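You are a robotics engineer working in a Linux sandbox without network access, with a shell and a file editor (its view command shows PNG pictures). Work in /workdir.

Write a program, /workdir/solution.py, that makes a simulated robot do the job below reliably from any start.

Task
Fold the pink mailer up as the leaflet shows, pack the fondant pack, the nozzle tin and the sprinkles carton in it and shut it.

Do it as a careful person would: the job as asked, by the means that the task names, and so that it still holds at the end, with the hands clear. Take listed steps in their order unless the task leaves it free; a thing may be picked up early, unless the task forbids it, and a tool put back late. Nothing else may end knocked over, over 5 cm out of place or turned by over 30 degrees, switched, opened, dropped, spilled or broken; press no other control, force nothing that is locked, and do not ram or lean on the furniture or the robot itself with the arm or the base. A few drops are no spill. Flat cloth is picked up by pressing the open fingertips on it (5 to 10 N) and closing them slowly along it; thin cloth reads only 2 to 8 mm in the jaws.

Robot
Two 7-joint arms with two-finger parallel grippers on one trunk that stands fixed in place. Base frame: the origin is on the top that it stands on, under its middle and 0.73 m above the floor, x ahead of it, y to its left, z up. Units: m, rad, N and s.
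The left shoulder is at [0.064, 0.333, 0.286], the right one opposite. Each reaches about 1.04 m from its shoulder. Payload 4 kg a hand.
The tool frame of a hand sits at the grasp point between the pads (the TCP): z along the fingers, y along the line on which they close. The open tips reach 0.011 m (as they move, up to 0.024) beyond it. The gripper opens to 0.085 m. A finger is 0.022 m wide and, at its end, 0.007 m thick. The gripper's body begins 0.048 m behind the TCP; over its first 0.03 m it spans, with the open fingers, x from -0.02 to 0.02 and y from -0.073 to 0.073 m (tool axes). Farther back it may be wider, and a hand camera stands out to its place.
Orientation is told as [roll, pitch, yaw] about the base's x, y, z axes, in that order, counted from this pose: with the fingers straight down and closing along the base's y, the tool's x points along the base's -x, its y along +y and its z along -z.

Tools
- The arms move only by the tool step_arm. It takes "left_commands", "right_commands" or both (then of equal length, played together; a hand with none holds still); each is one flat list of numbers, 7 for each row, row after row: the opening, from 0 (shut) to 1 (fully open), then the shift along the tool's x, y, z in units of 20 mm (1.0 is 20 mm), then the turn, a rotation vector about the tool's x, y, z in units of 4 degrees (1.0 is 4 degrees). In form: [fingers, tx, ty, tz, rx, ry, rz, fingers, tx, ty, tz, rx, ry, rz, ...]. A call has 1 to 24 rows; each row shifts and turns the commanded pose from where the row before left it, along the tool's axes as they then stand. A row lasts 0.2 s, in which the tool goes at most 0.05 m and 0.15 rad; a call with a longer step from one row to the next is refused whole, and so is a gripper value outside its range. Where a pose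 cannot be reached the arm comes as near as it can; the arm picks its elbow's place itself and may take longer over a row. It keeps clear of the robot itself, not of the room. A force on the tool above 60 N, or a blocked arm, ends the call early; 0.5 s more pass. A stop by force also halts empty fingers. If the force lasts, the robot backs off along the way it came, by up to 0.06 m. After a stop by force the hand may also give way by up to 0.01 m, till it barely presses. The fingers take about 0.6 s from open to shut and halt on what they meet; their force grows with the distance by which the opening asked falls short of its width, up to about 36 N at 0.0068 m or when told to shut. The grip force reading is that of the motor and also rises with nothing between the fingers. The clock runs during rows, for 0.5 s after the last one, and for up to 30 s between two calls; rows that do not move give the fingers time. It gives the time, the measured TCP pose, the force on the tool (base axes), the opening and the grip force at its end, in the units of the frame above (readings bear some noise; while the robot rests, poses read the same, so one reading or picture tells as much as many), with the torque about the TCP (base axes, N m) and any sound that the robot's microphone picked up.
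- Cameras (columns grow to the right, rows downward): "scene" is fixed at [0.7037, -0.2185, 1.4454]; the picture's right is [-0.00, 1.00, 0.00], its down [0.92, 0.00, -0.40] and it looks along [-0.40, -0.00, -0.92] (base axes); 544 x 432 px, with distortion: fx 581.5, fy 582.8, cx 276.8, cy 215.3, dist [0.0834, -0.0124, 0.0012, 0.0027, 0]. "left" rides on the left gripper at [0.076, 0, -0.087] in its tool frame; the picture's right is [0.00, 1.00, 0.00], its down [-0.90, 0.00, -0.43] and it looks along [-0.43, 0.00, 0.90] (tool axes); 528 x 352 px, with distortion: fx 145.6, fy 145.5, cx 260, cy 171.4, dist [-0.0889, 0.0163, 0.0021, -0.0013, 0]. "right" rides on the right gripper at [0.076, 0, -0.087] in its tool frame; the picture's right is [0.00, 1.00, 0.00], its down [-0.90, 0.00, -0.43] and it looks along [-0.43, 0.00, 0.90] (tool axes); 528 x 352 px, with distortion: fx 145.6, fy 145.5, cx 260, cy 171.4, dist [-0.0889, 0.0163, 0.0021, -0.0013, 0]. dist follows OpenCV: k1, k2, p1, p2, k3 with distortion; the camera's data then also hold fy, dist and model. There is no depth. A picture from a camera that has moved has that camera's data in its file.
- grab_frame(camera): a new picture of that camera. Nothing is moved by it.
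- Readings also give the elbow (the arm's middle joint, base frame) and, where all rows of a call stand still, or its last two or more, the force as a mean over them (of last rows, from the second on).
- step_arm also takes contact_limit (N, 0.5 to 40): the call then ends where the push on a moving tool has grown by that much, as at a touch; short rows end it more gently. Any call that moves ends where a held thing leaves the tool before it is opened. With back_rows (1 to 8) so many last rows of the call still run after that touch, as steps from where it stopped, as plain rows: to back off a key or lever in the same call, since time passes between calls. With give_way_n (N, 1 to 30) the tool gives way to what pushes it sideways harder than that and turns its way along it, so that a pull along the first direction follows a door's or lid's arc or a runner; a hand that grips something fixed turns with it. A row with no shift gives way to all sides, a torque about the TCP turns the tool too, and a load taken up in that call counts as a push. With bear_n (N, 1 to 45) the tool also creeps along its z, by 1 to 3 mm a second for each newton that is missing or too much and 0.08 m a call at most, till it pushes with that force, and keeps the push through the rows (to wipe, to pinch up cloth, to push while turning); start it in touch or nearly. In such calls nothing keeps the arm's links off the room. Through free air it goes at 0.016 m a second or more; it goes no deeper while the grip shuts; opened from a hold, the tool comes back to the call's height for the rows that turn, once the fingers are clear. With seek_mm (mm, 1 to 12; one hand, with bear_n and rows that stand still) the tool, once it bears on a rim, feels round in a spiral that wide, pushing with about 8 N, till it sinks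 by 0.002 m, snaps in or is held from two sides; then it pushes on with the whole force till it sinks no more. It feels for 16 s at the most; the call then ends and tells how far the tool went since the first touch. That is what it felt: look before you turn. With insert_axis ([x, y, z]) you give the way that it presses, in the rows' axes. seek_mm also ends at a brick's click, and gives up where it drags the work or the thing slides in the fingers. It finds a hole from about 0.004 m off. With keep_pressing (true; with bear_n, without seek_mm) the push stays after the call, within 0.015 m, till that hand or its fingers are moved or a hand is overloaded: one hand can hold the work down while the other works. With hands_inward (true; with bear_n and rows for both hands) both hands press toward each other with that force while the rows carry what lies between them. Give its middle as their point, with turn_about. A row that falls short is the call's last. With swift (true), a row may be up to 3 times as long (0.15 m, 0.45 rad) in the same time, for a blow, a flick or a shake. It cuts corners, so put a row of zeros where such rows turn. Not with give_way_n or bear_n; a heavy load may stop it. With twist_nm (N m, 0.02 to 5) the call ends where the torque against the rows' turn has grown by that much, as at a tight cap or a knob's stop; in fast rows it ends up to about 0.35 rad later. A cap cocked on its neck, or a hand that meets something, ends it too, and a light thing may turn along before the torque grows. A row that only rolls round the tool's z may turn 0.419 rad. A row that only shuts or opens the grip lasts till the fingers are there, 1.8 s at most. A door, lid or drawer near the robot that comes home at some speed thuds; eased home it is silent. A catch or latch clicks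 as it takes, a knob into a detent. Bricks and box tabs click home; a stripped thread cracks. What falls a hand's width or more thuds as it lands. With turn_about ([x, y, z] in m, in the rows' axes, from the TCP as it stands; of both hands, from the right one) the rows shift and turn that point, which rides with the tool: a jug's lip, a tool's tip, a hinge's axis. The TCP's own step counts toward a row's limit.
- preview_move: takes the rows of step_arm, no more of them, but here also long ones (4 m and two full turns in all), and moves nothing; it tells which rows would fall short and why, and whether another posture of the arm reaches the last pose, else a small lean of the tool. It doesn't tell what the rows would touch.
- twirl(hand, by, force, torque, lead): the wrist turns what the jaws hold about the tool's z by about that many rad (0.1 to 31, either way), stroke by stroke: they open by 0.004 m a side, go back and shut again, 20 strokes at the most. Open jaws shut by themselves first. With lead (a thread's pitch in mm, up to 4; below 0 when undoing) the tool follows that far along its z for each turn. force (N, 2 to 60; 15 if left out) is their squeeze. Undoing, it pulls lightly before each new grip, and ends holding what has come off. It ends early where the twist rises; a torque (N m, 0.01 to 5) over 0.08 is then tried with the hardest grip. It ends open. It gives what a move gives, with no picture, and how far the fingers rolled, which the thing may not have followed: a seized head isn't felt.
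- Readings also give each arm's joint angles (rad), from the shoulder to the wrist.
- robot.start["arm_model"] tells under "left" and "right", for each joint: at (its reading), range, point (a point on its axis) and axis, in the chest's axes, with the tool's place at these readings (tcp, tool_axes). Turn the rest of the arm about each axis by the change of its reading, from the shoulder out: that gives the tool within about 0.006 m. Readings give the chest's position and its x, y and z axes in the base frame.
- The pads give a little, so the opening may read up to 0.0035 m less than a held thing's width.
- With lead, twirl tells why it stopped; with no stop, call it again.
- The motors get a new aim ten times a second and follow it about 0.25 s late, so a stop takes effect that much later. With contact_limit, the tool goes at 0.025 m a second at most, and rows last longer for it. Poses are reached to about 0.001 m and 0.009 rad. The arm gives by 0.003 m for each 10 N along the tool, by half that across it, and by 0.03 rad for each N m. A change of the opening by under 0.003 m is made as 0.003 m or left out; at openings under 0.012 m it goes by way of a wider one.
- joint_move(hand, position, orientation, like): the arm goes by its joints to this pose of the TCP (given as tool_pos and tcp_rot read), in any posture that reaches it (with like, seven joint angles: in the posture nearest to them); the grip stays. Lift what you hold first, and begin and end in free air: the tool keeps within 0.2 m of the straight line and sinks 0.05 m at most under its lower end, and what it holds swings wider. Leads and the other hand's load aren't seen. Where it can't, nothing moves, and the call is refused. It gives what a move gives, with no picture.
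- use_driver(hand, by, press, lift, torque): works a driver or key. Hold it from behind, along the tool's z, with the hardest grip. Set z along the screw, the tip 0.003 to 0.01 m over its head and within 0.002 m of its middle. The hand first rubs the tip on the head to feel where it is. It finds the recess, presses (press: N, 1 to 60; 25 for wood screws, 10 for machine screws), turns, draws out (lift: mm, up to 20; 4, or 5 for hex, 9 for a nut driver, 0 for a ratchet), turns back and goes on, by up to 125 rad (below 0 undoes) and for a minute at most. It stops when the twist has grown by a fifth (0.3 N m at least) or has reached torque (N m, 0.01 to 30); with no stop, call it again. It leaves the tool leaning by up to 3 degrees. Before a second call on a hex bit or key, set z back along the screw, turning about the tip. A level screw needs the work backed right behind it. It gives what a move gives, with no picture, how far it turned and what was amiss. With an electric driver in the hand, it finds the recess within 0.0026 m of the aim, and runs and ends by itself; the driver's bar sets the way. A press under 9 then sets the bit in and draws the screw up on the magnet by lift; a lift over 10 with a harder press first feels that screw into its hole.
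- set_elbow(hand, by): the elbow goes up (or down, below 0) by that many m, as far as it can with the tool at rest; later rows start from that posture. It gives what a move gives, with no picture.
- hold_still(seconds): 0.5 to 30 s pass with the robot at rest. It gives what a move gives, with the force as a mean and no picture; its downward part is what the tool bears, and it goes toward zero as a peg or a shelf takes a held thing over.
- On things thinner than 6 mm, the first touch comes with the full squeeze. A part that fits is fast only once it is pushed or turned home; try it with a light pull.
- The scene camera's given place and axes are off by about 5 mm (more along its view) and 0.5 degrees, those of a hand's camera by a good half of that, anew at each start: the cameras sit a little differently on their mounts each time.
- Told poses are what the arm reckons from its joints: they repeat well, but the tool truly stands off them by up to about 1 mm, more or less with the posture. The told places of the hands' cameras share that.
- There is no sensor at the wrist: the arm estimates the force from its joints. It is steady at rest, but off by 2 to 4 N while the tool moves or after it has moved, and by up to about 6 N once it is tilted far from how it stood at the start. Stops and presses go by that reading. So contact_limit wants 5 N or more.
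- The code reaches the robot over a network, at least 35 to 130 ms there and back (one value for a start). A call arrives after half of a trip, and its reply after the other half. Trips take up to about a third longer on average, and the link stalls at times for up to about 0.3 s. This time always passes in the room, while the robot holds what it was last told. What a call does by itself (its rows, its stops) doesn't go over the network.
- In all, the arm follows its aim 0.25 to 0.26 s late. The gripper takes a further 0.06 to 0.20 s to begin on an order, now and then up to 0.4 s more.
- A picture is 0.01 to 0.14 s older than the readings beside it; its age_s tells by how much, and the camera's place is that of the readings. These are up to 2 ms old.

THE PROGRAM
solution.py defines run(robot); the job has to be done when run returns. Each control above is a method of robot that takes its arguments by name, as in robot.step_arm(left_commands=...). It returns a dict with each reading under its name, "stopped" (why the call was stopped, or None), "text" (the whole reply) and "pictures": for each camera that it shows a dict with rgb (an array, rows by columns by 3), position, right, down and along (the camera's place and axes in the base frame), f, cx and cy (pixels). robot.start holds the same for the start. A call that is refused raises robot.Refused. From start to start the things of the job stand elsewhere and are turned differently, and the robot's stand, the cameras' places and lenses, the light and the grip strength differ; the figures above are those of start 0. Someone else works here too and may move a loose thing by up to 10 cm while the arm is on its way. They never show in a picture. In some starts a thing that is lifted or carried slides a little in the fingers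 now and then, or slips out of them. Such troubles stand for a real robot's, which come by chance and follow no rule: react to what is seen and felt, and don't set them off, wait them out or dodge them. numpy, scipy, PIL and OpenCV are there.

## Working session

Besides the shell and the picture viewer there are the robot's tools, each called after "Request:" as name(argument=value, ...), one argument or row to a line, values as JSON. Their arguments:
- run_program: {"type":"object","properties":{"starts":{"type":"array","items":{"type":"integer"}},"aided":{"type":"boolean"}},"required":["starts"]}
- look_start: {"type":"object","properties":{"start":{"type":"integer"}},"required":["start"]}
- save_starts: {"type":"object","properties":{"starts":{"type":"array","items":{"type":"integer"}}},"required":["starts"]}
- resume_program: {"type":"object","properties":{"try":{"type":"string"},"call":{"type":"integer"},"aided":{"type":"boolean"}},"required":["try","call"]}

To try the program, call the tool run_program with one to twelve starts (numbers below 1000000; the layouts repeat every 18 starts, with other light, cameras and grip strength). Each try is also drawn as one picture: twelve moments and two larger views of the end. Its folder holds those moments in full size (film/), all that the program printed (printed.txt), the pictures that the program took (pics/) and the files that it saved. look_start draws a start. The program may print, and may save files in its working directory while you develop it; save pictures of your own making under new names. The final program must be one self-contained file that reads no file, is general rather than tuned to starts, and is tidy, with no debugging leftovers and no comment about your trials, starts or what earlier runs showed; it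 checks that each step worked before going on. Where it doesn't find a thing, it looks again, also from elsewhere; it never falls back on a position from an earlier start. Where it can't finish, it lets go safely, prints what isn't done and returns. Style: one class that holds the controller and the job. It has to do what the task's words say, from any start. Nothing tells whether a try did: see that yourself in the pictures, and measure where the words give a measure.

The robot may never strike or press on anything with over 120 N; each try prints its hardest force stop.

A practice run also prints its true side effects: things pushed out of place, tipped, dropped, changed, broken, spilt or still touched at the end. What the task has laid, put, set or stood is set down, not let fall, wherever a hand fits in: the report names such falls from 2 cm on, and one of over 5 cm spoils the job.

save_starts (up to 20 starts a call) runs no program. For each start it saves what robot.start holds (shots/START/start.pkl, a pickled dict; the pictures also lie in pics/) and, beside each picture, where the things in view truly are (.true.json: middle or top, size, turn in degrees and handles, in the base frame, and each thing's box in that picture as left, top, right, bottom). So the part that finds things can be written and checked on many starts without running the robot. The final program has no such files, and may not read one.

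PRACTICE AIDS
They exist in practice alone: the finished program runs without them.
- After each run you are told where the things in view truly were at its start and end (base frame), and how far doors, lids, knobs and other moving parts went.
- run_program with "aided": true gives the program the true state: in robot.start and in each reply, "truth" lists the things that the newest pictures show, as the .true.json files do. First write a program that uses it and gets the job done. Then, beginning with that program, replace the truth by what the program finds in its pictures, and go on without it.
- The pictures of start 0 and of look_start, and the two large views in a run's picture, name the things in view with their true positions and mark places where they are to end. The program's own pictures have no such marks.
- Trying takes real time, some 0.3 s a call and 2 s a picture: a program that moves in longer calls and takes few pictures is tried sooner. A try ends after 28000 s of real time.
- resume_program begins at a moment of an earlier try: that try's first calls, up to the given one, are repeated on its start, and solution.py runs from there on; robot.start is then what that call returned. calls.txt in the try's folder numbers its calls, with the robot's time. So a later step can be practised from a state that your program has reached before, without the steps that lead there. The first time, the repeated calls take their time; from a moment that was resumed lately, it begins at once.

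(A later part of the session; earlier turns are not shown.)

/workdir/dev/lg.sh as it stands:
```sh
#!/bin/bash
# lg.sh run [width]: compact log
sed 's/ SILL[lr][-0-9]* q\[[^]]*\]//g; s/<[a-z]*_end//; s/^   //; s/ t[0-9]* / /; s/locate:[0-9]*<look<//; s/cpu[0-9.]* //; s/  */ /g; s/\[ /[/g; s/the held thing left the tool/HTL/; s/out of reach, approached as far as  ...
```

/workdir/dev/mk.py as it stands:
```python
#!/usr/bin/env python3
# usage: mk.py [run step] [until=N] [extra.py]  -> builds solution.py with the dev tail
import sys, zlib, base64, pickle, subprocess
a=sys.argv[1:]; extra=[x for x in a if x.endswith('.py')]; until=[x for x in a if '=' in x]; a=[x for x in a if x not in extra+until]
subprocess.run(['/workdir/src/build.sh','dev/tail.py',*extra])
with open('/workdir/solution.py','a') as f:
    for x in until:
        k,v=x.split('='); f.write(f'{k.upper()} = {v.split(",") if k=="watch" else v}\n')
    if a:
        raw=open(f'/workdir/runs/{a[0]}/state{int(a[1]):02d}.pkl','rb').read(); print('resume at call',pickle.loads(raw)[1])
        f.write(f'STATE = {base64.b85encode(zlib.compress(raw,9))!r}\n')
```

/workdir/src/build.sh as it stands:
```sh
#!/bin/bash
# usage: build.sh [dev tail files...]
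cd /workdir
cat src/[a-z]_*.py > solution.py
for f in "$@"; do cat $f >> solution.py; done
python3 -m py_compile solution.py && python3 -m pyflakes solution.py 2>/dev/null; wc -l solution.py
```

View /workdir/runs/072_start64/film/05_446s.png

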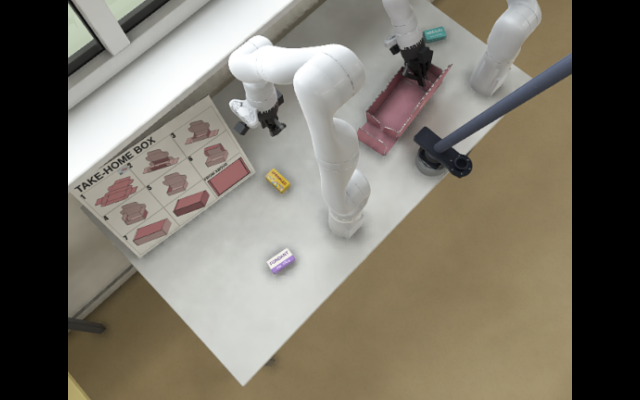

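```bash
cd /workdir; dev/lg.sh 072_start64 230 | sed -n '225,300p'
```

```text
c249 grip:260<pinch |R [-100 54 44] g3 F[2 1 0] 
c250 grip:260<stroke |L [99 54 47] g34 F[-2 -2 -2] |R [-100 54 45] g3 F[1 2 1] 
c251 stroke:1215<raise_back |L [100 27 99] g34 F[-2 -1 0] 
c252 stroke:1216<raise_back |R [-100 43 42] g3 F[0 1 6] 
c253 stroke:1209<raise_back |L [100 42 45] g34 F[0 -1 0] |R [-100 42 42] g3 F[0 1 8] 
c254 grip:260<pinch |L [100 42 44] g3 F[-2 -1 0] |R [-100 42 42] g3 F[1 2 7] 
c255 grip:260<stroke |L [101 42 44] g3 F[-1 -1 1] |R [-99 42 43] g34 F[0 0 2] 
c256 stroke:1215<raise_back |L [101 42 44] g3 F[-1 -1 1] |R [-100 29 100] g34 F[0 0 1] 
c257 stroke:1216<raise_back |L [100 27 33] g3 F[-1 -1 5] 
 LOOK confirm lrs d0.3 m0.016 v77 at[312.4 -59.5 119.2] err[-0.6 -0.5 -0.2] back=65/65 frea+=86/85 baea+=90/90 frea-=86/85 ri-=9/9 in-=88/91
 GAUGE back 65
c261 stroke:1209<raise_back |R [-100 26 32] g34 F[0 0 1] 
c262 grip:260<pinch |R [-99 27 32] g3 F[1 0 1] 
c263 slide:1119<stroke |L [126 44 33] g3 F[-2 -2 6] |R [-46 145 32] g3 F[0 1 3] 
c264 grip:260<stroke |L [100 22 34] g34 F[0 -1 0] 
c265 stroke:1215<raise_back |L [100 -4 86] g34 F[-2 -1 1] 
c266 stroke:1216<raise_back |L [101 -3 86] g34 F[-1 -1 0] |R [-101 18 23] g3 F[0 4 23] 
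c267 slide:1119<raise_back |R [-107 47 20] g3 F[-1 -6 18] 
c268 grip:260 |L [109 -38 85] g0 F[-1 -1 0] |R [-99 12 20] g3 F[-1 -6 17] 
c269 travel:313<approach |L [189 8 90] g0 F[-1 -1 -1] |R [-99 12 20] g3 F[-1 -5 17] 
 LOOK approach lr d0.3 m0.007 v79 at[193.2 -69.3 96.7] err[-0.8 0.7 -0.2] back=85/84 baea+=85/89 ri+=10/10 in+=88/88 frea-=76/84 baea-=82/89 ri-=9/11 in-=88/88
c272 travel:313<approach |L [189 8 90] g0 F[0 -2 -1] |R [-106 18 20] g3 F[-2 -5 17] 
 LOOK approach lr d0.3 m0.010 v81 at[192.7 -69.4 96.8] err[-1.3 0.6 -0.7]
c275 raise_outer:1241 |L [189 5 17] g0 F[0 -1 0] ['the left upper arm leant on something, up to 21 N', 'row 3 (left hand): the arm was blocked (upper arm on something outside)']
TROUBLE Trouble while rolling a side wall in: stopped in row 3 (left hand): the arm was blocked (upper arm on something outside); the commanded pose is now the measured one.
c276 grip:260 |L [189 5 18] g30 F[1 -1 0] 
c277 withdraw:339 |L [193 -1 63] g30 F[0 -1 -1] 
c278 travel:313 |L [194 -2 128] g30 F[0 -2 -1] 
c279 travel:313<rest |L [367 -218 171] g30 F[1 -1 -1] 
c280 swing:273<rest 
 GAUGE ou+ 0
 LOOK locate:1568<review lrs d0.3 m0.011 v84 at[192.2 -69.3 97.1] err[-1.8 0.7 -0.3] front=81/82 in+=89/89
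 GAUGE ou+ 0
 LOOK locate:1568<review lrs d0.3 m0.011 v84 at[192.2 -69.3 97.1] err[-1.8 0.7 0.1]OLD
c284 grip:260 |L [365 -220 170] g0 F[0 -2 0] 
c285 travel:313<approach |L [189 9 89] g0 F[1 -1 0] 
 LOOK approach lr d0.3 m0.007 v86 at[192.2 -69.4 97.1] err[-1.8 0.6 -0.4]
c288 raise_outer:1241 |L [188 -6 33] g0 F[0 -1 0] |R [-106 18 21] g3 F[0 0 3] ['the left upper arm leant on something, up to 65 N', 'hardest press of base, trunk or arm so far: 63 N', 'row 3 (left hand): the arm was blocked (upper
TROUBLE Trouble while rolling a side wall in: stopped in row 3 (left hand): the arm was blocked (upper arm on something outside); the commanded pose is now the measured one.
c289 grip:260 |L [188 -6 34] g30 F[0 -1 0] ['hardest press of base, trunk or arm so far: 63 N']
c290 withdraw:339 |L [193 -12 78] g30 F[1 -1 0] ['hardest press of base, trunk or arm so far: 63 N']
c291 travel:313 |L [193 -12 127] g30 F[-1 -1 -1] ['hardest press of base, trunk or arm so far: 63 N']
c292 travel:313<rest |L [365 -220 170] g30 F[1 -2 0] ['hardest press of base, trunk or arm so far: 63 N']
c293 swing:273<rest |L [365 -219 171] g30 F[0 -2 0] |R [-106 18 21] g3 F[0 0 3] ['hardest press of base, trunk or arm so far: 63 N']
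 GAUGE ou+ 0
 LOOK locate:1568<review lrs d0.3 m0.012 v89 at[192.2 -69.2 97.2] err[-1.8 0.8 -0.2]
 GAUGE ou+ 0
 LOOK locate:1568<review lrs d0.3 m0.012 v89 at[192.2 -69.2 97.2] err[-1.8 0.8 0.2]OLD
c297 grip:260 |L [364 -220 170] g0 F[0 -2 0] |R [-106 18 21] g3 F[0 0 3] ['hardest press of base, trunk or arm so far: 63 N']
c298 travel:313<approach |L [188 8 89] g0 F[0 -2 1] ['hardest press of base, trunk or arm so far: 63 N']
 LOOK approach lr d0.3 m0.008 v91 at[192.3 -69.3 97.2] err[-1.7 0.7 -0.3]
c301 raise_outer:1241 |L [188 -6 32] g0 F[0 -2 0] |R [-106 18 21] g3 F[0 0 3] ['the left upper arm leant on something, up to 63 N', 'hardest press of base, trunk or arm so far: 63 N', 'row 3 (left hand): the arm was blocked (upper
TROUBLE Trouble while rolling a side wall in: stopped in row 3 (left hand): the arm was blocked (upper arm on something outside); the commanded pose is now the measured one.
c302 grip:260 |L [188 -6 33] g30 F[1 -2 0] ['hardest press of base, trunk or arm so far: 63 N']
c303 withdraw:339 |L [193 -11 77] g30 F[0 -1 0] ['hardest press of base, trunk or arm so far: 63 N']
c304 travel:313 |L [193 -12 127] g30 F[0 -2 -1] ['hardest press of base, trunk or arm so far: 63 N']
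c305 travel:313<rest |L [364 -220 171] g30 F[0 -1 -1] ['hardest press of base, trunk or arm so far: 63 N']
c306 swing:273<rest ['hardest press of base, trunk or arm so far: 63 N']
 GAUGE ou+ 0
 LOOK locate:1568<review lrs d0.3 m0.013 v94 at[192.4 -69.1 97.3] err[-1.6 0.9 -0.2]
 GAUGE ou+ 0
 LOOK locate:1568<review lrs d0.3 m0.013 v94 at[192.4 -69.1 97.3] err[-1.6 0.9 -0.7]OLD
c310 grip:260 |L [364 -221 170] g0 F[1 -2 0] ['hardest press of base, trunk or arm so far: 63 N']
c311 travel:313<approach |L [188 7 87] g0 F[0 -1 0] ['hardest press of base, trunk or arm so far: 63 N']
 LOOK approach lr d0.3 m0.008 v96 at[192.4 -69.3 97.2] err[-1.6 0.7 -0.3]
c314 raise_outer:1241 |L [187 -10 34] g0 F[0 -1 -1] ['the left upper arm leant on something, up to 65 N', 'hardest press of base, trunk or arm so far: 63 N', 'row 3 (left hand): the arm was blocked (upper arm on something outside)
TROUBLE Trouble while rolling a side wall in: stopped in row 3 (left hand): the arm was blocked (upper arm on something outside); the commanded pose is now the measured one.
TROUBLE Trouble while locking the first end: rolling a side wall in keeps failing.
c315 grip:260 |L [187 -10 34] g30 F[0 -1 -1] |R [-106 18 22] g30 F[0 0 2] ['hardest press of base, trunk or arm so far: 63 N']
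c316 withdraw:339 |L [192 -15 79] g30 F[0 -1 -2] ['hardest press of base, trunk or arm so far: 63 N']
c317 travel:313 |L [192 -14 127] g30 F[0 -1 0] ['hardest press of base, trunk or arm so far: 63 N']
c318 withdraw:339 |L [193 -14 127] g30 F[0 -1 0] |R [-110 -6 59] g30 F[0 0 2] ['hardest press of base, trunk or arm so far: 63 N']
c319 travel:313 |R [-111 -6 131] g30 F[1 -1 3] ['hardest press of base, trunk or arm so far: 63 N']
c320 travel:313<rest |L [365 -221 171] g30 F[0 -3 -1] |R [-271 -140 171] g30 F[0 1 0] ['hardest press of base, trunk or arm so far: 63 N']
c321 swing:273<rest |L [364 -220 170] g30 F[-1 -1 0] ['hardest press of base, trunk or arm so far: 63 N']
STEP 5 locking the first end c321 AGAIN
```

```bash
cd /workdir; cat runs/072_start63/printed.txt | cut -c1-200 | head -20; dev/lg.sh 072_start63 200 | grep -n -E "STEP|PICK|FIT|THING|TROUBLE" | sed "s/'hardest press[^']*'//" | cut -c1-190 | head -70
```

```text
Trouble while moving the sprinkles carton aside: the sprinkles carton is not where it was.
Trouble while folding the front wall: stopped in row 3 (right hand): the force on the tool passed its limit at 60 N (the readings are from after the stop); the commanded pose is now the measured one.
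Trouble while folding the front wall: stopped in row 6 (right hand): the force on the tool passed its limit at 60 N (the readings are from after the stop); the commanded pose is now the measured one.
Trouble while rolling a side wall in: stopped in row 5 (left hand): the arm was blocked (upper arm on something outside); the commanded pose is now the measured one.
Trouble while rolling a side wall in: stopped in row 5 (left hand): the arm was blocked (upper arm on something outside); the commanded pose is now the measured one.
Trouble while rolling a side wall in: the outer wall does not rise with the finger.
Trouble while packing the sprinkles carton: there is no way to pack the sprinkles carton.
Trouble while packing the sprinkles carton: there is no way to pack the sprinkles carton.
Trouble while packing the sprinkles carton: there is no way to pack the sprinkles carton.
Trouble while packing the sprinkles carton: there is no way to pack the sprinkles carton.
Trouble while packing the sprinkles carton: there is no way to pack the sprinkles carton.
Trouble while packing the sprinkles carton: there is no way to pack the sprinkles carton.
Trouble while packing the sprinkles carton: there is no way to pack the sprinkles carton.
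Stopped: packing the sprinkles carton keeps failing. Not done: packing the sprinkles carton; lowering the lid; tucking the lid in.
end 1024 1497.3
1:STEP 0 looking for the mailer and the things c0 t0
9: THING fondant pack [42. 567. 12.] 30.0 err [-1.6 1.7 -2. ] m0.15
10: THING nozzle tin [9. -92. 11.] -161.0 err [3.1 3.4 4. ] m0.35
11: THING sprinkles carton [372. -106. 13.] 168.0 err [0. -0.4 0.8] m0.02
12:STEP 1 clearing the table c15 t25
13: PICK sprinkles carton at [372. -106.4] right angle 0 lean -16 cost 12 for pick_up:1579<park<make_way
16: FIT sprinkles carton (array([351.6, -141.2]), -29, np.float64(0.68)) (array([339., -161., 13.]), 163.0)
17:TROUBLE Trouble while moving the sprinkles carton aside: the sprinkles carton is not where it was.
21: PICK sprinkles carton at [339.4 -161.1] right angle 0 lean 0 cost 4 for pick_up:1579<park<make_way
23: FIT sprinkles carton (array([339.4, -161.7]), -17, np.float64(0.02)) (array([339., -161., 13.]), 163.0)
25: FIT sprinkles carton (array([338.7, -161.4]), -17, np.float64(0.03)) (array([339., -161., 13.]), 163.0)
35: PICK nozzle tin at [12.1 -88.6] left angle 270 lean 8 cost 55 for pick_up:1579<park<make_way
38: FIT nozzle tin (array([7.7, -89.4]), 19, np.float64(0.09)) (array([9., -92., 11.]), -161.0)
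40: FIT nozzle tin (array([8. , -88.7]), 19, np.float64(0.1)) (array([9., -92., 11.]), -161.0)
50:STEP 2 folding the front wall c57 t103
77:TROUBLE Trouble while folding the front wall: stopped in row 3 (right hand): the force on the tool passed its limit at 60 N (the readings are from after the stop); the commanded pose is n
85:STEP 2 folding the front wall c95 AGAIN
108:TROUBLE Trouble while folding the front wall: stopped in row 6 (right hand): the force on the tool passed its limit at 60 N (the readings are from after the stop); the commanded pose is 
115:STEP 2 folding the front wall c125 AGAIN
161:STEP 3 creasing the ears and inner wall of an end c175 t250
206:STEP 4 creasing the ears and inner wall of an end c224 t337
240:STEP 5 locking the first end c261 t395
289:TROUBLE Trouble while rolling a side wall in: stopped in row 5 (left hand): the arm was blocked (upper arm on something outside); the commanded pose is now the measured one.
303:TROUBLE Trouble while rolling a side wall in: stopped in row 5 (left hand): the arm was blocked (upper arm on something outside); the commanded pose is now the measured one.
350:STEP 6 locking the second end c375 t580
394:TROUBLE Trouble while rolling a side wall in: the outer wall does not rise with the finger.
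444:STEP 7 packing the fondant pack c477 t726
446: PICK fondant pack at [40.4 568.7] left angle 0 lean 8 cost 0 for pick_up:1579<put_in<pack
449: FIT fondant pack (array([40.9, 566. ]), 33, np.float64(0.2)) (array([42., 567., 12.]), 30.0)
451: FIT fondant pack (array([41.3, 566.2]), 30, np.float64(0.27)) (array([42., 567., 12.]), 30.0)
466:STEP 8 packing the nozzle tin c503 t762
468: PICK nozzle tin at [289.4 380.1] left angle 180 lean 8 cost 0 for pick_up:1579<put_in<pack
471: FIT nozzle tin (array([289.9, 381.7]), 120, np.float64(0.12)) (array([291., 381., 11.]), -61.0)
473: FIT nozzle tin (array([287.8, 383.6]), 119, np.float64(0.16)) (array([291., 381., 11.]), -61.0)
488:STEP 9 packing the sprinkles carton c529 t795
502: PICK sprinkles carton at [335. -355.] right angle 0 lean 0 cost 4 for pick_up:1579<park<put_in
505: FIT sprinkles carton (array([337.6, -354.8]), 30, np.float64(0.02)) (array([337., -355., 13.]), -150.0)
507: FIT sprinkles carton (array([337.5, -355.4]), 31, np.float64(0.02)) (array([337., -355., 13.]), -150.0)
517: PICK sprinkles carton at [335. -280.] right angle 0 lean 0 cost 4 for pick_up:1579<park<put_in
520: FIT sprinkles carton (array([334.7, -279.9]), 31, np.float64(0.02)) (array([335., -279., 13.]), -150.0)
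522: FIT sprinkles carton (array([334.7, -279.4]), 31, np.float64(0.01)) (array([335., -279., 13.]), -150.0)
532: PICK sprinkles carton at [335. -280.] right angle 0 lean 0 cost 4 for pick_up:1579<park<put_in
535: FIT sprinkles carton (array([335.4, -280.8]), 30, np.float64(0.01)) (array([336., -280., 13.]), -150.0)
537: FIT sprinkles carton (array([336. , -281.1]), 30, np.float64(0.02)) (array([336., -280., 13.]), -150.0)
547:TROUBLE Trouble while packing the sprinkles carton: there is no way to pack the sprinkles carton.
550:STEP 9 packing the sprinkles carton c595 AGAIN
565: PICK sprinkles carton at [335.9 -279.7] right angle 0 lean 0 cost 4 for pick_up:1579<park<put_in
568: FIT sprinkles carton (array([336. , -280.7]), 30, np.float64(0.01)) (array([335., -280., 13.]), -150.0)
570: FIT sprinkles carton (array([335.1, -281.1]), 30, np.float64(0.01)) (array([335., -280., 13.]), -150.0)
580: PICK sprinkles carton at [335. -280.] right angle 0 lean 0 cost 4 for pick_up:1579<park<put_in
583: FIT sprinkles carton (array([335.7, -279.7]), 30, np.float64(0.01)) (array([336., -279., 13.]), -150.0)
585: FIT sprinkles carton (array([336.5, -279.8]), 31, np.float64(0.02)) (array([336., -279., 13.]), -150.0)
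595: PICK sprinkles carton at [335. -280.] right angle 0 lean 0 cost 4 for pick_up:1579<park<put_in
598: FIT sprinkles carton (array([335.3, -280.2]), 30, np.float64(0.01)) (array([335., -280., 13.]), -150.0)
600: FIT sprinkles carton (array([334.6, -280.6]), 31, np.float64(0.02)) (array([335., -280., 13.]), -150.0)
610:TROUBLE Trouble while packing the sprinkles carton: there is no way to pack the sprinkles carton.
613:STEP 9 packing the sprinkles carton c666 AGAIN
630: PICK sprinkles carton at [336.1 -279.2] right angle 0 lean 0 cost 4 for pick_up:1579<park<put_in
633: FIT sprinkles carton (array([336.1, -280.1]), 30, np.float64(0.01)) (array([336., -280., 13.]), -150.0)
635: FIT sprinkles carton (array([336.2, -280.4]), 30, np.float64(0.02)) (array([336., -280., 13.]), -150.0)
645: PICK sprinkles carton at [335. -280.] right angle 0 lean 0 cost 4 for pick_up:1579<park<put_in
648: FIT sprinkles carton (array([336.3, -281.6]), 31, np.float64(0.02)) (array([335., -281., 13.]), -149.0)
650: FIT sprinkles carton (array([335.5, -281.5]), 31, np.float64(0.02)) (array([335., -281., 13.]), -149.0)
660: PICK sprinkles carton at [335.4 -280.3] right angle 0 lean 0 cost 4 for pick_up:1579<park<put_in
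663: FIT sprinkles carton (array([335.4, -280.9]), 30, np.float64(0.01)) (array([335., -280., 13.]), -150.0)
665: FIT sprinkles carton (array([335.4, -280.9]), 30, np.float64(0.01)) (array([335., -280., 13.]), -150.0)
675:TROUBLE Trouble while packing the sprinkles carton: there is no way to pack the sprinkles carton.
678:STEP 9 packing the sprinkles carton c739 AGAIN
693: PICK sprinkles carton at [335.4 -278.8] right angle 0 lean 0 cost 4 for pick_up:1579<park<put_in
696: FIT sprinkles carton (array([335.5, -279.8]), 30, np.float64(0.02)) (array([335., -279., 13.]), -150.0)
```

```bash
cd /workdir && cat runs/072_start44/printed.txt | cut -c1-200 | head -20; dev/lg.sh 072_start44 220 | sed -n '/STEP 10/,$p' | head -75
```

```text
Trouble while creasing the ears and inner wall of an end: the front ear is stuck.
Trouble while rolling a side wall in: the outer wall does not rise with the finger.
Trouble while tucking the lid in: the fold lid rests at 66 degrees.
Trouble while tucking the lid in: out of reach, approached as far as the arm can: row 2 (row 2: the arm would meet the robot's body; short by 0.009 m and 0.122 rad).
Trouble while tucking the lid in: out of reach, approached as far as the arm can: row 2 (row 2: the arm would meet the robot's body; short by 0.008 m and 0.105 rad).
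Trouble while tucking the lid in: out of reach, approached as far as the arm can: row 2 (row 2: the arm would meet the robot's body; short by 0.005 m and 0.07 rad).
Trouble while tucking the lid in: out of reach, approached as far as the arm can: row 3 (row 3: the arm would meet the robot's body; short by 0.009 m and 0.122 rad).
Trouble while tucking the lid in: out of reach, approached as far as the arm can: row 3 (row 3: the arm would meet the robot's body; short by 0.009 m and 0.122 rad).
Trouble while tucking the lid in: out of reach, approached as far as the arm can: row 4 (row 4: the arm would meet the robot's body; short by 0.009 m and 0.105 rad).
Stopped: tucking the lid in keeps failing. Not done: tucking the lid in.
end 670 1120.7
STEP 10 lowering the lid c519 t784
c520 grip:260 |L [324 -118 171] g36 F[-1 -1 0] |R [-317 -121 171] g36 F[1 1 0] 
c521 travel:313<approach |L [121 54 181] g36 F[1 -1 1] |R [-120 54 182] g36 F[0 -1 2] 
 LOOK approach lr d0.8 m0.023 v138 at[244.1 -2.3 89.5] err[-0.9 0.7 -0. ] back=90/90
c524 lower_lid:1372 |L [124 56 126] g36 F[0 -1 1] |R [-124 56 127] g36 F[0 1 1] 
c525 grip:260<pinch |L [124 55 125] g3 F[0 -1 1] |R [-124 56 126] g3 F[0 0 0] 
c526 lower_lid:1374 |L [90 23 124] g3 F[1 1 -1] |R [-90 24 125] g3 F[-1 1 1] 
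c527 lower_lid:1376 |L [2 64 88] g3 F[3 -1 1] |R [-178 64 90] g3 F[6 -3 5] 
c528 grip:260<leave |L [90 -15 90] g40 F[2 -1 2] |R [-90 -13 90] g3 F[5 -3 4] 
c529 leave:1364 |L [150 -42 201] g40 F[0 -1 -1] 
c530 grip:260 |L [150 -43 207] g70 F[1 -1 -1] 
c531 travel:313 |L [74 -7 199] g70 F[0 0 0] 
c532 travel:313 |L [25 24 195] g70 F[1 0 0] |R [-90 -13 90] g3 F[5 -2 4] 
c533 raise_elbow:279 ['left hand OOR: row 1']
c534 lower_lid:1386 |L [26 24 125] g70 F[1 0 0] 
c535 lower_lid:1387 |L [26 18 119] g70 F[1 5 3] 
c536 grip:260<leave |L [26 16 119] g70 F[1 2 3] |R [-90 -13 91] g40 F[2 -2 0] 
c537 leave:1364 |L [26 17 119] g70 F[1 3 2] |R [-151 -40 201] g40 F[1 0 0] 
c538 lower_lid:1389 |L [25 -9 78] g70 F[-1 1 5] 
c539 wait:268 
c540 lower_lid:1391 |L [25 7 109] g70 F[0 -1 0] 
c541 lower_lid:1392 |L [25 22 164] g70 F[0 0 0] 
 LOOK confirm lrs d0.6 m0.014 v141 at[170.6 -89.6 89.4] err[-0.4 0.4 -0. ] back=91/92 lid=62/60 wi+=88/87 wi-=88/87
 GAUGE lid 60
STEP 11 tucking the lid in c544 t830
c545 grip:260 |L [24 26 164] g70 F[0 -1 0] |R [-151 -37 202] g50 F[1 0 0] 
c546 travel:313 |L [-30 62 166] g70 F[1 -1 2] |R [-151 -40 202] g50 F[1 3 0] 
c547 swing:273 |R [-164 -66 128] g50 F[5 1 -5] 
c548 tuck_in:1406 |L [-30 83 44] g70 F[0 -1 1] |R [-164 -66 128] g50 F[5 1 -5] 
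c549 tuck_in:1407 |L [-29 69 45] g70 F[1 1 -1] 
c550 tuck_in:1408 |L [-29 68 45] g70 F[1 2 0] |R [-71 -66 129] g50 F[4 0 -6] 
c551 grip:260<pinch |R [-68 -66 129] g3 F[4 0 -5] 
c552 tuck_in:1410 |L [-29 70 45] g70 F[1 4 0] |R [-68 -57 88] g3 F[5 -5 -4] 
c553 wait:268 
c554 tuck_in:1412 |L [-29 68 45] g70 F[1 3 0] |R [-68 -69 104] g3 F[5 -1 -5] 
c555 grip:260 |L [-30 68 45] g70 F[-1 0 0] |R [-69 -69 104] g40 F[5 1 -7] 
c556 tuck_in:1414 |L [-30 68 45] g70 F[0 0 0] |R [-104 -65 132] g40 F[4 0 -6] 
c557 grip:260 |R [-102 -65 131] g0 F[5 0 -6] 
c558 tuck_in:1416 |L [-30 68 45] g70 F[0 0 0] |R [-67 -65 132] g0 F[4 -1 -6] 
c559 tuck_in:1417 |L [-29 77 46] g70 F[1 12 2] |R [-69 -55 99] g0 F[3 -16 0] 
c560 tuck_in:1418 |L [-29 76 46] g70 F[2 9 2] |R [-68 -63 78] g0 F[3 -6 -1] 
c561 tuck_in:1419 |L [-29 68 45] g70 F[1 0 1] |R [-150 -68 85] g0 F[6 0 -5] 
c562 tuck_in:1421 |L [1 -4 114] g70 F[-1 0 1] |R [-149 -68 85] g0 F[6 0 -5] 
c563 tuck_in:1422 |L [0 -22 66] g72 F[0 2 13] |R [-149 -68 85] g0 F[6 0 -5] 
c564 wait:268 |L [0 -22 65] g72 F[0 2 13] |R [-149 -68 85] g0 F[6 0 -5] 
c565 tuck_in:1424 |L [2 -21 68] g70 F[1 -1 1] |R [-149 -68 85] g0 F[6 0 -5] ['row 4 (left hand): HTL']
c566 tuck_in:1424 |L [0 -18 72] g70 F[1 -1 0] |R [-149 -68 85] g0 F[6 0 -5] 
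c567 lift:316 |L [0 -18 172] g70 F[1 -1 0] |R [-149 -68 85] g0 F[6 0 -5] 
c568 tuck_in:1426 |R [-180 -70 118] g0 F[5 0 -7] 
c569 swing:273 |R [-149 -40 200] g0 F[1 1 -2] 
c570 travel:313<rest |L [247 -124 175] g70 F[-2 1 0] |R [-197 -135 182] g0 F[1 2 1] 
c571 travel:313<rest |L [411 -191 178] g70 F[-2 -1 -1] |R [-229 -196 169] g0 F[3 2 0] 
c572 swing:273<rest |L [412 -190 178] g70 F[-1 0 -1] 
 LOOK confirm lrs d1.8 m0.108 v144 at[185. -103.5 79.6] err[-4. 1.5 3.5] back=91/91 lid=65/89 tuck=43/89 ri+=85/85 ri-=86/85
 LOOK confirm lrs d1.8 m0.108 v144 at[185. -103.5 79.6] err[-4. 1.5 3.6]OLD
 GAUGE lid 66
TROUBLE Trouble while tucking the lid in: the fold lid rests at 66 degrees.
c576 grip:260 |L [455 -78 178] g70 F[-1 0 -1] |R [-171 -220 170] g30 F[1 3 1] 
c577 travel:313<rest |L [453 -78 178] g70 F[1 0 -1] |R [-169 -220 171] g30 F[-1 2 0] 
STEP 11 tucking the lid in c577 AGAIN
 GAUGE lid 66
 GAUGE tuck 28
 LOOK locate:1568<review lrs d1.2 m0.011 v147 at[187.7 -105.1 77. ] err[-1.3 -0.1 0.9] lid=65/67 tuck=43/28
 GAUGE lid 67
 GAUGE tuck 28
 LOOK locate:1568<review lrs d1.2 m0.011 v147 at[187.7 -105.1 77. ] err[-1.3 -0.1 1. ]OLD
c581 grip:260 |R [-169 -222 173] g50 F[1 2 1] 
c582 travel:313 |L [161 5 172] g70 F[0 -1 -1] |R [-157 -112 191] g50 F[2 -1 0] 
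c583 travel:313 |L [-30 64 167] g70 F[2 -1 -1] |R [-149 -41 202] g50 F[1 0 1] 
c584 swing:273 |L [-30 65 168] g70 F[2 -1 0] |R [-163 -73 114] g50 F[4 3 -4] 
c585 tuck_in:1406 |L [-31 86 47] g70 F[1 -1 1] |R [-163 -73 115] g50 F[4 3 -4] 
c586 tuck_in:1407 |L [-31 72 47] g70 F[0 0 -1] 
c587 tuck_in:1408 |R [-154 -74 112] g50 F[4 2 -5] ["right hand OOR: row 2 (row 2: the arm would meet the robot's body; short by 0.009 m and 0.122 rad)"]
TROUBLE Trouble while tucking the lid in: OOR: row 2 (row 2: the arm would meet the robot's body; short by 0.009 m and 0.122 rad).
c588 withdraw:339 |L [-31 60 90] g70 F[-1 -1 -1] 
```

```bash
cd /workdir && for s in 55 56 57 58 59 61 64 67; do echo "== $s"; dev/lg.sh 072_start$s 150 | sed -n '/STEP 10/,$p' | sed "s/\['hardest press[^]]*\]//" | grep -E "LOOK confirm|tuck_in:141[0789]|tuck_in:1422" | cut -c1-130; done; python3 dev/mk.py 072_start44 11 watch=tuck_in
```

```text
== 55
 LOOK confirm lrs d0.8 m0.011 v140 at[166.6 -90.4 88.8] err[-1.4 0.6 -0.1] back=91/92 lid=56/57 ri+=76/85 wi+=88/87 wi-=88/87
c542 tuck_in:1410 |L [-29 72 43] g70 F[0 4 -1] |R [-68 -54 94] g3 F[2 -1 -2] 
c549 tuck_in:1417 |L [-29 75 44] g70 F[-1 10 3] |R [-69 -50 104] g0 F[1 -7 2] 
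c550 tuck_in:1418 |L [-29 75 44] g70 F[-1 9 3] |R [-68 -62 78] g0 F[1 -3 2] 
c551 tuck_in:1419 |L [-30 71 44] g70 F[-3 3 -1] |R [-150 -67 85] g0 F[2 2 -2] 
c553 tuck_in:1422 |L [0 -19 60] g70 F[-2 2 7] |R [-150 -67 85] g0 F[2 2 -2] 
 LOOK confirm lrs d1.2 m0.002 v143 at[168.6 -92.5 88.9] err[-0.4 -1.5 0.6] back=91/91 lid=91/89 tuck=88/89 wi+=89/87 wi-=89/87
 LOOK confirm lrs d1.2 m0.003 v146 at[168.8 -92.5 88.9] err[-0.2 -1.5 0.6]OLD
== 56
 LOOK confirm lrs d0.7 m0.014 v127 at[167.7 -90.6 90.7] err[-0.3 -0.6 0.1] lid=60/60 wi+=88/87 wi-=88/87
c531 tuck_in:1410 |L [-27 74 45] g70 F[-1 3 0] |R [-69 -54 88] g3 F[-8 -2 0] 
c538 tuck_in:1417 |L [-27 77 46] g70 F[-1 6 2] |R [-69 -51 97] g0 F[-8 -6 1] 
c539 tuck_in:1418 |L [-27 75 46] g70 F[-1 4 2] |R [-69 -60 76] g0 F[-6 -2 0] 
c540 tuck_in:1419 |L [-27 73 45] g70 F[-2 3 1] |R [-150 -67 85] g0 F[-6 0 -1] 
c542 tuck_in:1422 |L [2 -17 61] g70 F[-1 2 5] |R [-150 -67 85] g0 F[-7 0 0] 
 LOOK confirm lrs d1.1 m0.005 v130 at[167.8 -91.3 89.9] err[0.8 -1.3 -0.1] lid=90/89 tuck=89/89
 LOOK confirm lrs d1.1 m0.005 v133 at[167.8 -91.2 89.8] err[0.8 -1.2 -0.2]OLD
== 57
 LOOK confirm lrs d0.7 m0.010 v135 at[166.1 -89.6 89.9] err[-0.9 0.4 -0.1] lid=54/55 wi+=88/88 wi-=88/87
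c522 tuck_in:1410 |R [-68 -52 97] g3 F[-2 -1 6] 
c529 tuck_in:1417 |L [-30 75 49] g70 F[1 5 1] |R [-69 -48 106] g0 F[-2 -5 6] 
c530 tuck_in:1418 |R [-68 -61 77] g0 F[0 1 5] 
c531 tuck_in:1419 |L [-30 71 48] g70 F[-1 2 0] |R [-151 -68 84] g0 F[-1 2 4] 
c533 tuck_in:1422 |L [0 -20 63] g70 F[0 -2 2] 
 LOOK confirm lrs d1.9 m0.000 v138 at[168.7 -92.6 88.2] err[2.7 -2.6 -1.3] lid=89/88 tuck=90/89 wi+=89/87
 LOOK confirm lrs d1.9 m0.000 v138 at[168.7 -92.6 88.2] err[2.7 -2.6 -1.8]OLD
 LOOK confirm lrs d1.9 m0.001 v141 at[169.3 -93.1 87.8] err[3.3 -3.1 -1.7]OLD
 LOOK confirm lrs d1.9 m0.001 v141 at[169.3 -93.1 87.8] err[3.3 -3.1 -2.2]OLD
== 58
 LOOK confirm lrs d0.8 m0.010 v123 at[166.7 -90.8 89.3] err[0.7 0.2 -0.2] lid=54/55 wi+=88/87 wi-=88/87
c467 tuck_in:1410 |L [-29 71 48] g70 F[0 3 0] |R [-69 -52 98] g3 F[2 1 0] 
c474 tuck_in:1417 |L [-28 74 48] g70 F[1 7 2] |R [-69 -48 107] g0 F[-1 -6 4] 
c475 tuck_in:1418 |L [-29 74 48] g70 F[1 6 2] |R [-68 -61 77] g0 F[-1 1 2] 
c476 tuck_in:1419 |L [-29 71 48] g70 F[-1 2 2] |R [-151 -68 85] g0 F[1 2 -1] 
c478 tuck_in:1422 |L [1 -19 63] g70 F[0 2 6] 
 LOOK confirm lrs d0.9 m0.009 v126 at[167.5 -92.5 88.6] err[0.5 -0.5 -0.3] lid=89/89 tuck=91/89
 LOOK confirm lrs d0.9 m0.009 v129 at[167.5 -92.6 88.6] err[0.5 -0.6 -0.3]OLD
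== 59
 LOOK confirm lrs d0.7 m0.020 v141 at[166.8 -88.7 90.6] err[-0.2 0.3 0.1] lid=54/55 wi+=88/87 wi-=88/87
c540 tuck_in:1410 |L [-29 72 46] g70 F[2 2 0] |R [-68 -52 98] g3 F[3 -2 1] 
c547 tuck_in:1417 |L [-29 74 48] g70 F[2 7 2] |R [-68 -48 107] g0 F[3 -7 5] 
c548 tuck_in:1418 |L [-30 73 48] g70 F[2 5 3] |R [-68 -61 77] g0 F[3 -2 3] 
c549 tuck_in:1419 |L [-30 71 47] g70 F[1 1 2] |R [-150 -67 85] g0 F[4 0 0] 
c551 tuck_in:1422 |L [0 -19 63] g70 F[2 2 4] 
 LOOK confirm lrs d2.3 m0.142 v144 at[166.8 -89.5 90.6] err[-0.2 0.5 0.6] lid=89/89 tuck=90/89 wi+=88/87 wi-=88/87
 LOOK confirm lrs d2.3 m0.142 v144 at[166.8 -89.5 90.6] err[-0.2 0.5 0.6]OLD
 LOOK confirm lrs d2.4 m0.143 v147 at[167. -89.6 90.6] err[-0. 0.4 0.6]OLD
 LOOK confirm lrs d2.4 m0.143 v147 at[167. -89.6 90.6] err[-0. 0.4 0.6]OLD
== 61
 LOOK confirm lrs d0.6 m0.012 v138 at[165.3 -91.7 89.9] err[0.3 0.3 -0.1] lid=55/56 wi+=88/87 wi-=88/87
c529 tuck_in:1410 |R [-69 -52 97] g3 F[-4 0 2] 
c536 tuck_in:1417 |L [-29 75 47] g70 F[1 5 3] |R [-69 -49 106] g0 F[-5 -7 5] 
c537 tuck_in:1418 |L [-29 74 47] g70 F[0 3 3] |R [-69 -61 78] g0 F[-4 0 1] 
c538 tuck_in:1419 |L [-29 72 47] g70 F[-1 1 0] |R [-151 -68 86] g0 F[-1 5 1] 
c540 tuck_in:1422 |L [0 -19 62] g70 F[-1 0 2] 
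 LOOK confirm lrs d1.5 m0.007 v141 at[166.7 -93.9 89.2] err[0.7 -1.9 -0.2] lid=90/89 tuck=90/89 wi-=89/87
 LOOK confirm lrs d1.5 m0.007 v141 at[166.7 -93.9 89.2] err[0.7 -1.9 0.2]OLD
 LOOK confirm lrs d1.5 m0.007 v144 at[166.7 -93.9 89.1] err[0.7 -1.9 -0.3]OLD
 LOOK confirm lrs d1.5 m0.007 v144 at[166.7 -93.9 89.1] err[0.7 -1.9 0.1]OLD
== 64
 LOOK confirm lrs d0.7 m0.014 v162 at[167.1 -88.2 90. ] err[-0.9 0.8 0. ] back=91/92 lid=56/56 wi+=88/87 wi-=88/87
c598 tuck_in:1410 |L [-29 71 46] g70 F[1 2 -1] |R [-69 -53 97] g3 F[2 -5 8] 
c605 tuck_in:1417 |L [-29 76 47] g70 F[2 7 2] |R [-69 -50 107] g0 F[1 -12 12] 
c606 tuck_in:1418 |L [-29 75 47] g70 F[2 6 2] |R [-69 -62 78] g0 F[1 -6 9] 
c607 tuck_in:1419 |L [-30 70 46] g70 F[-1 -1 0] |R [-151 -66 85] g0 F[3 -1 5] 
c609 tuck_in:1422 |L [0 -20 61] g70 F[-1 0 2] 
 LOOK confirm lrs d1.1 m0.010 v165 at[172.4 -90.2 88.1] err[-0.6 1.8 0.4] back=91/91 lid=92/88 tuck=88/89 wi+=88/87
 LOOK confirm lrs d1.1 m0.009 v168 at[172.6 -90.4 88. ] err[-0.4 1.6 0.3]OLD
== 67
 LOOK confirm lrs d0.7 m0.010 v132 at[165. -91. 90.2] err[-1. -0. 0.2] back=91/92 lid=53/53 wi+=88/87 in-=89/95 wi-=88/87
c499 tuck_in:1410 |R [-69 -50 101] g3 F[-5 -4 -2] 
c506 tuck_in:1417 |L [-30 75 50] g70 F[0 6 1] |R [-69 -47 109] g0 F[-8 -9 3] 
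c507 tuck_in:1418 |L [-30 73 50] g70 F[0 4 2] |R [-68 -61 78] g0 F[-5 -4 1] 
c508 tuck_in:1419 |L [-30 72 49] g70 F[0 2 1] |R [-150 -68 85] g0 F[-3 -2 -3] 
c510 tuck_in:1422 |L [0 -18 64] g70 F[1 2 5] 
 LOOK confirm lrs d2.2 m0.000 v135 at[165. -94.1 89.1] err[0. -2.1 0.2] back=91/91 lid=88/89 tuck=91/89 wi+=88/87
 LOOK confirm lrs d2.2 m0.000 v135 at[165. -94.1 89.1] err[0. -2.1 0.1]OLD
 LOOK confirm lrs d2.1 m0.000 v138 at[165.2 -94.2 89. ] err[0.2 -2.2 0.2]OLD
 LOOK confirm lrs d2.1 m0.000 v138 at[165.2 -94.2 89. ] err[0.2 -2.2 0. ]OLD
1605 solution.py
resume at call 544
```

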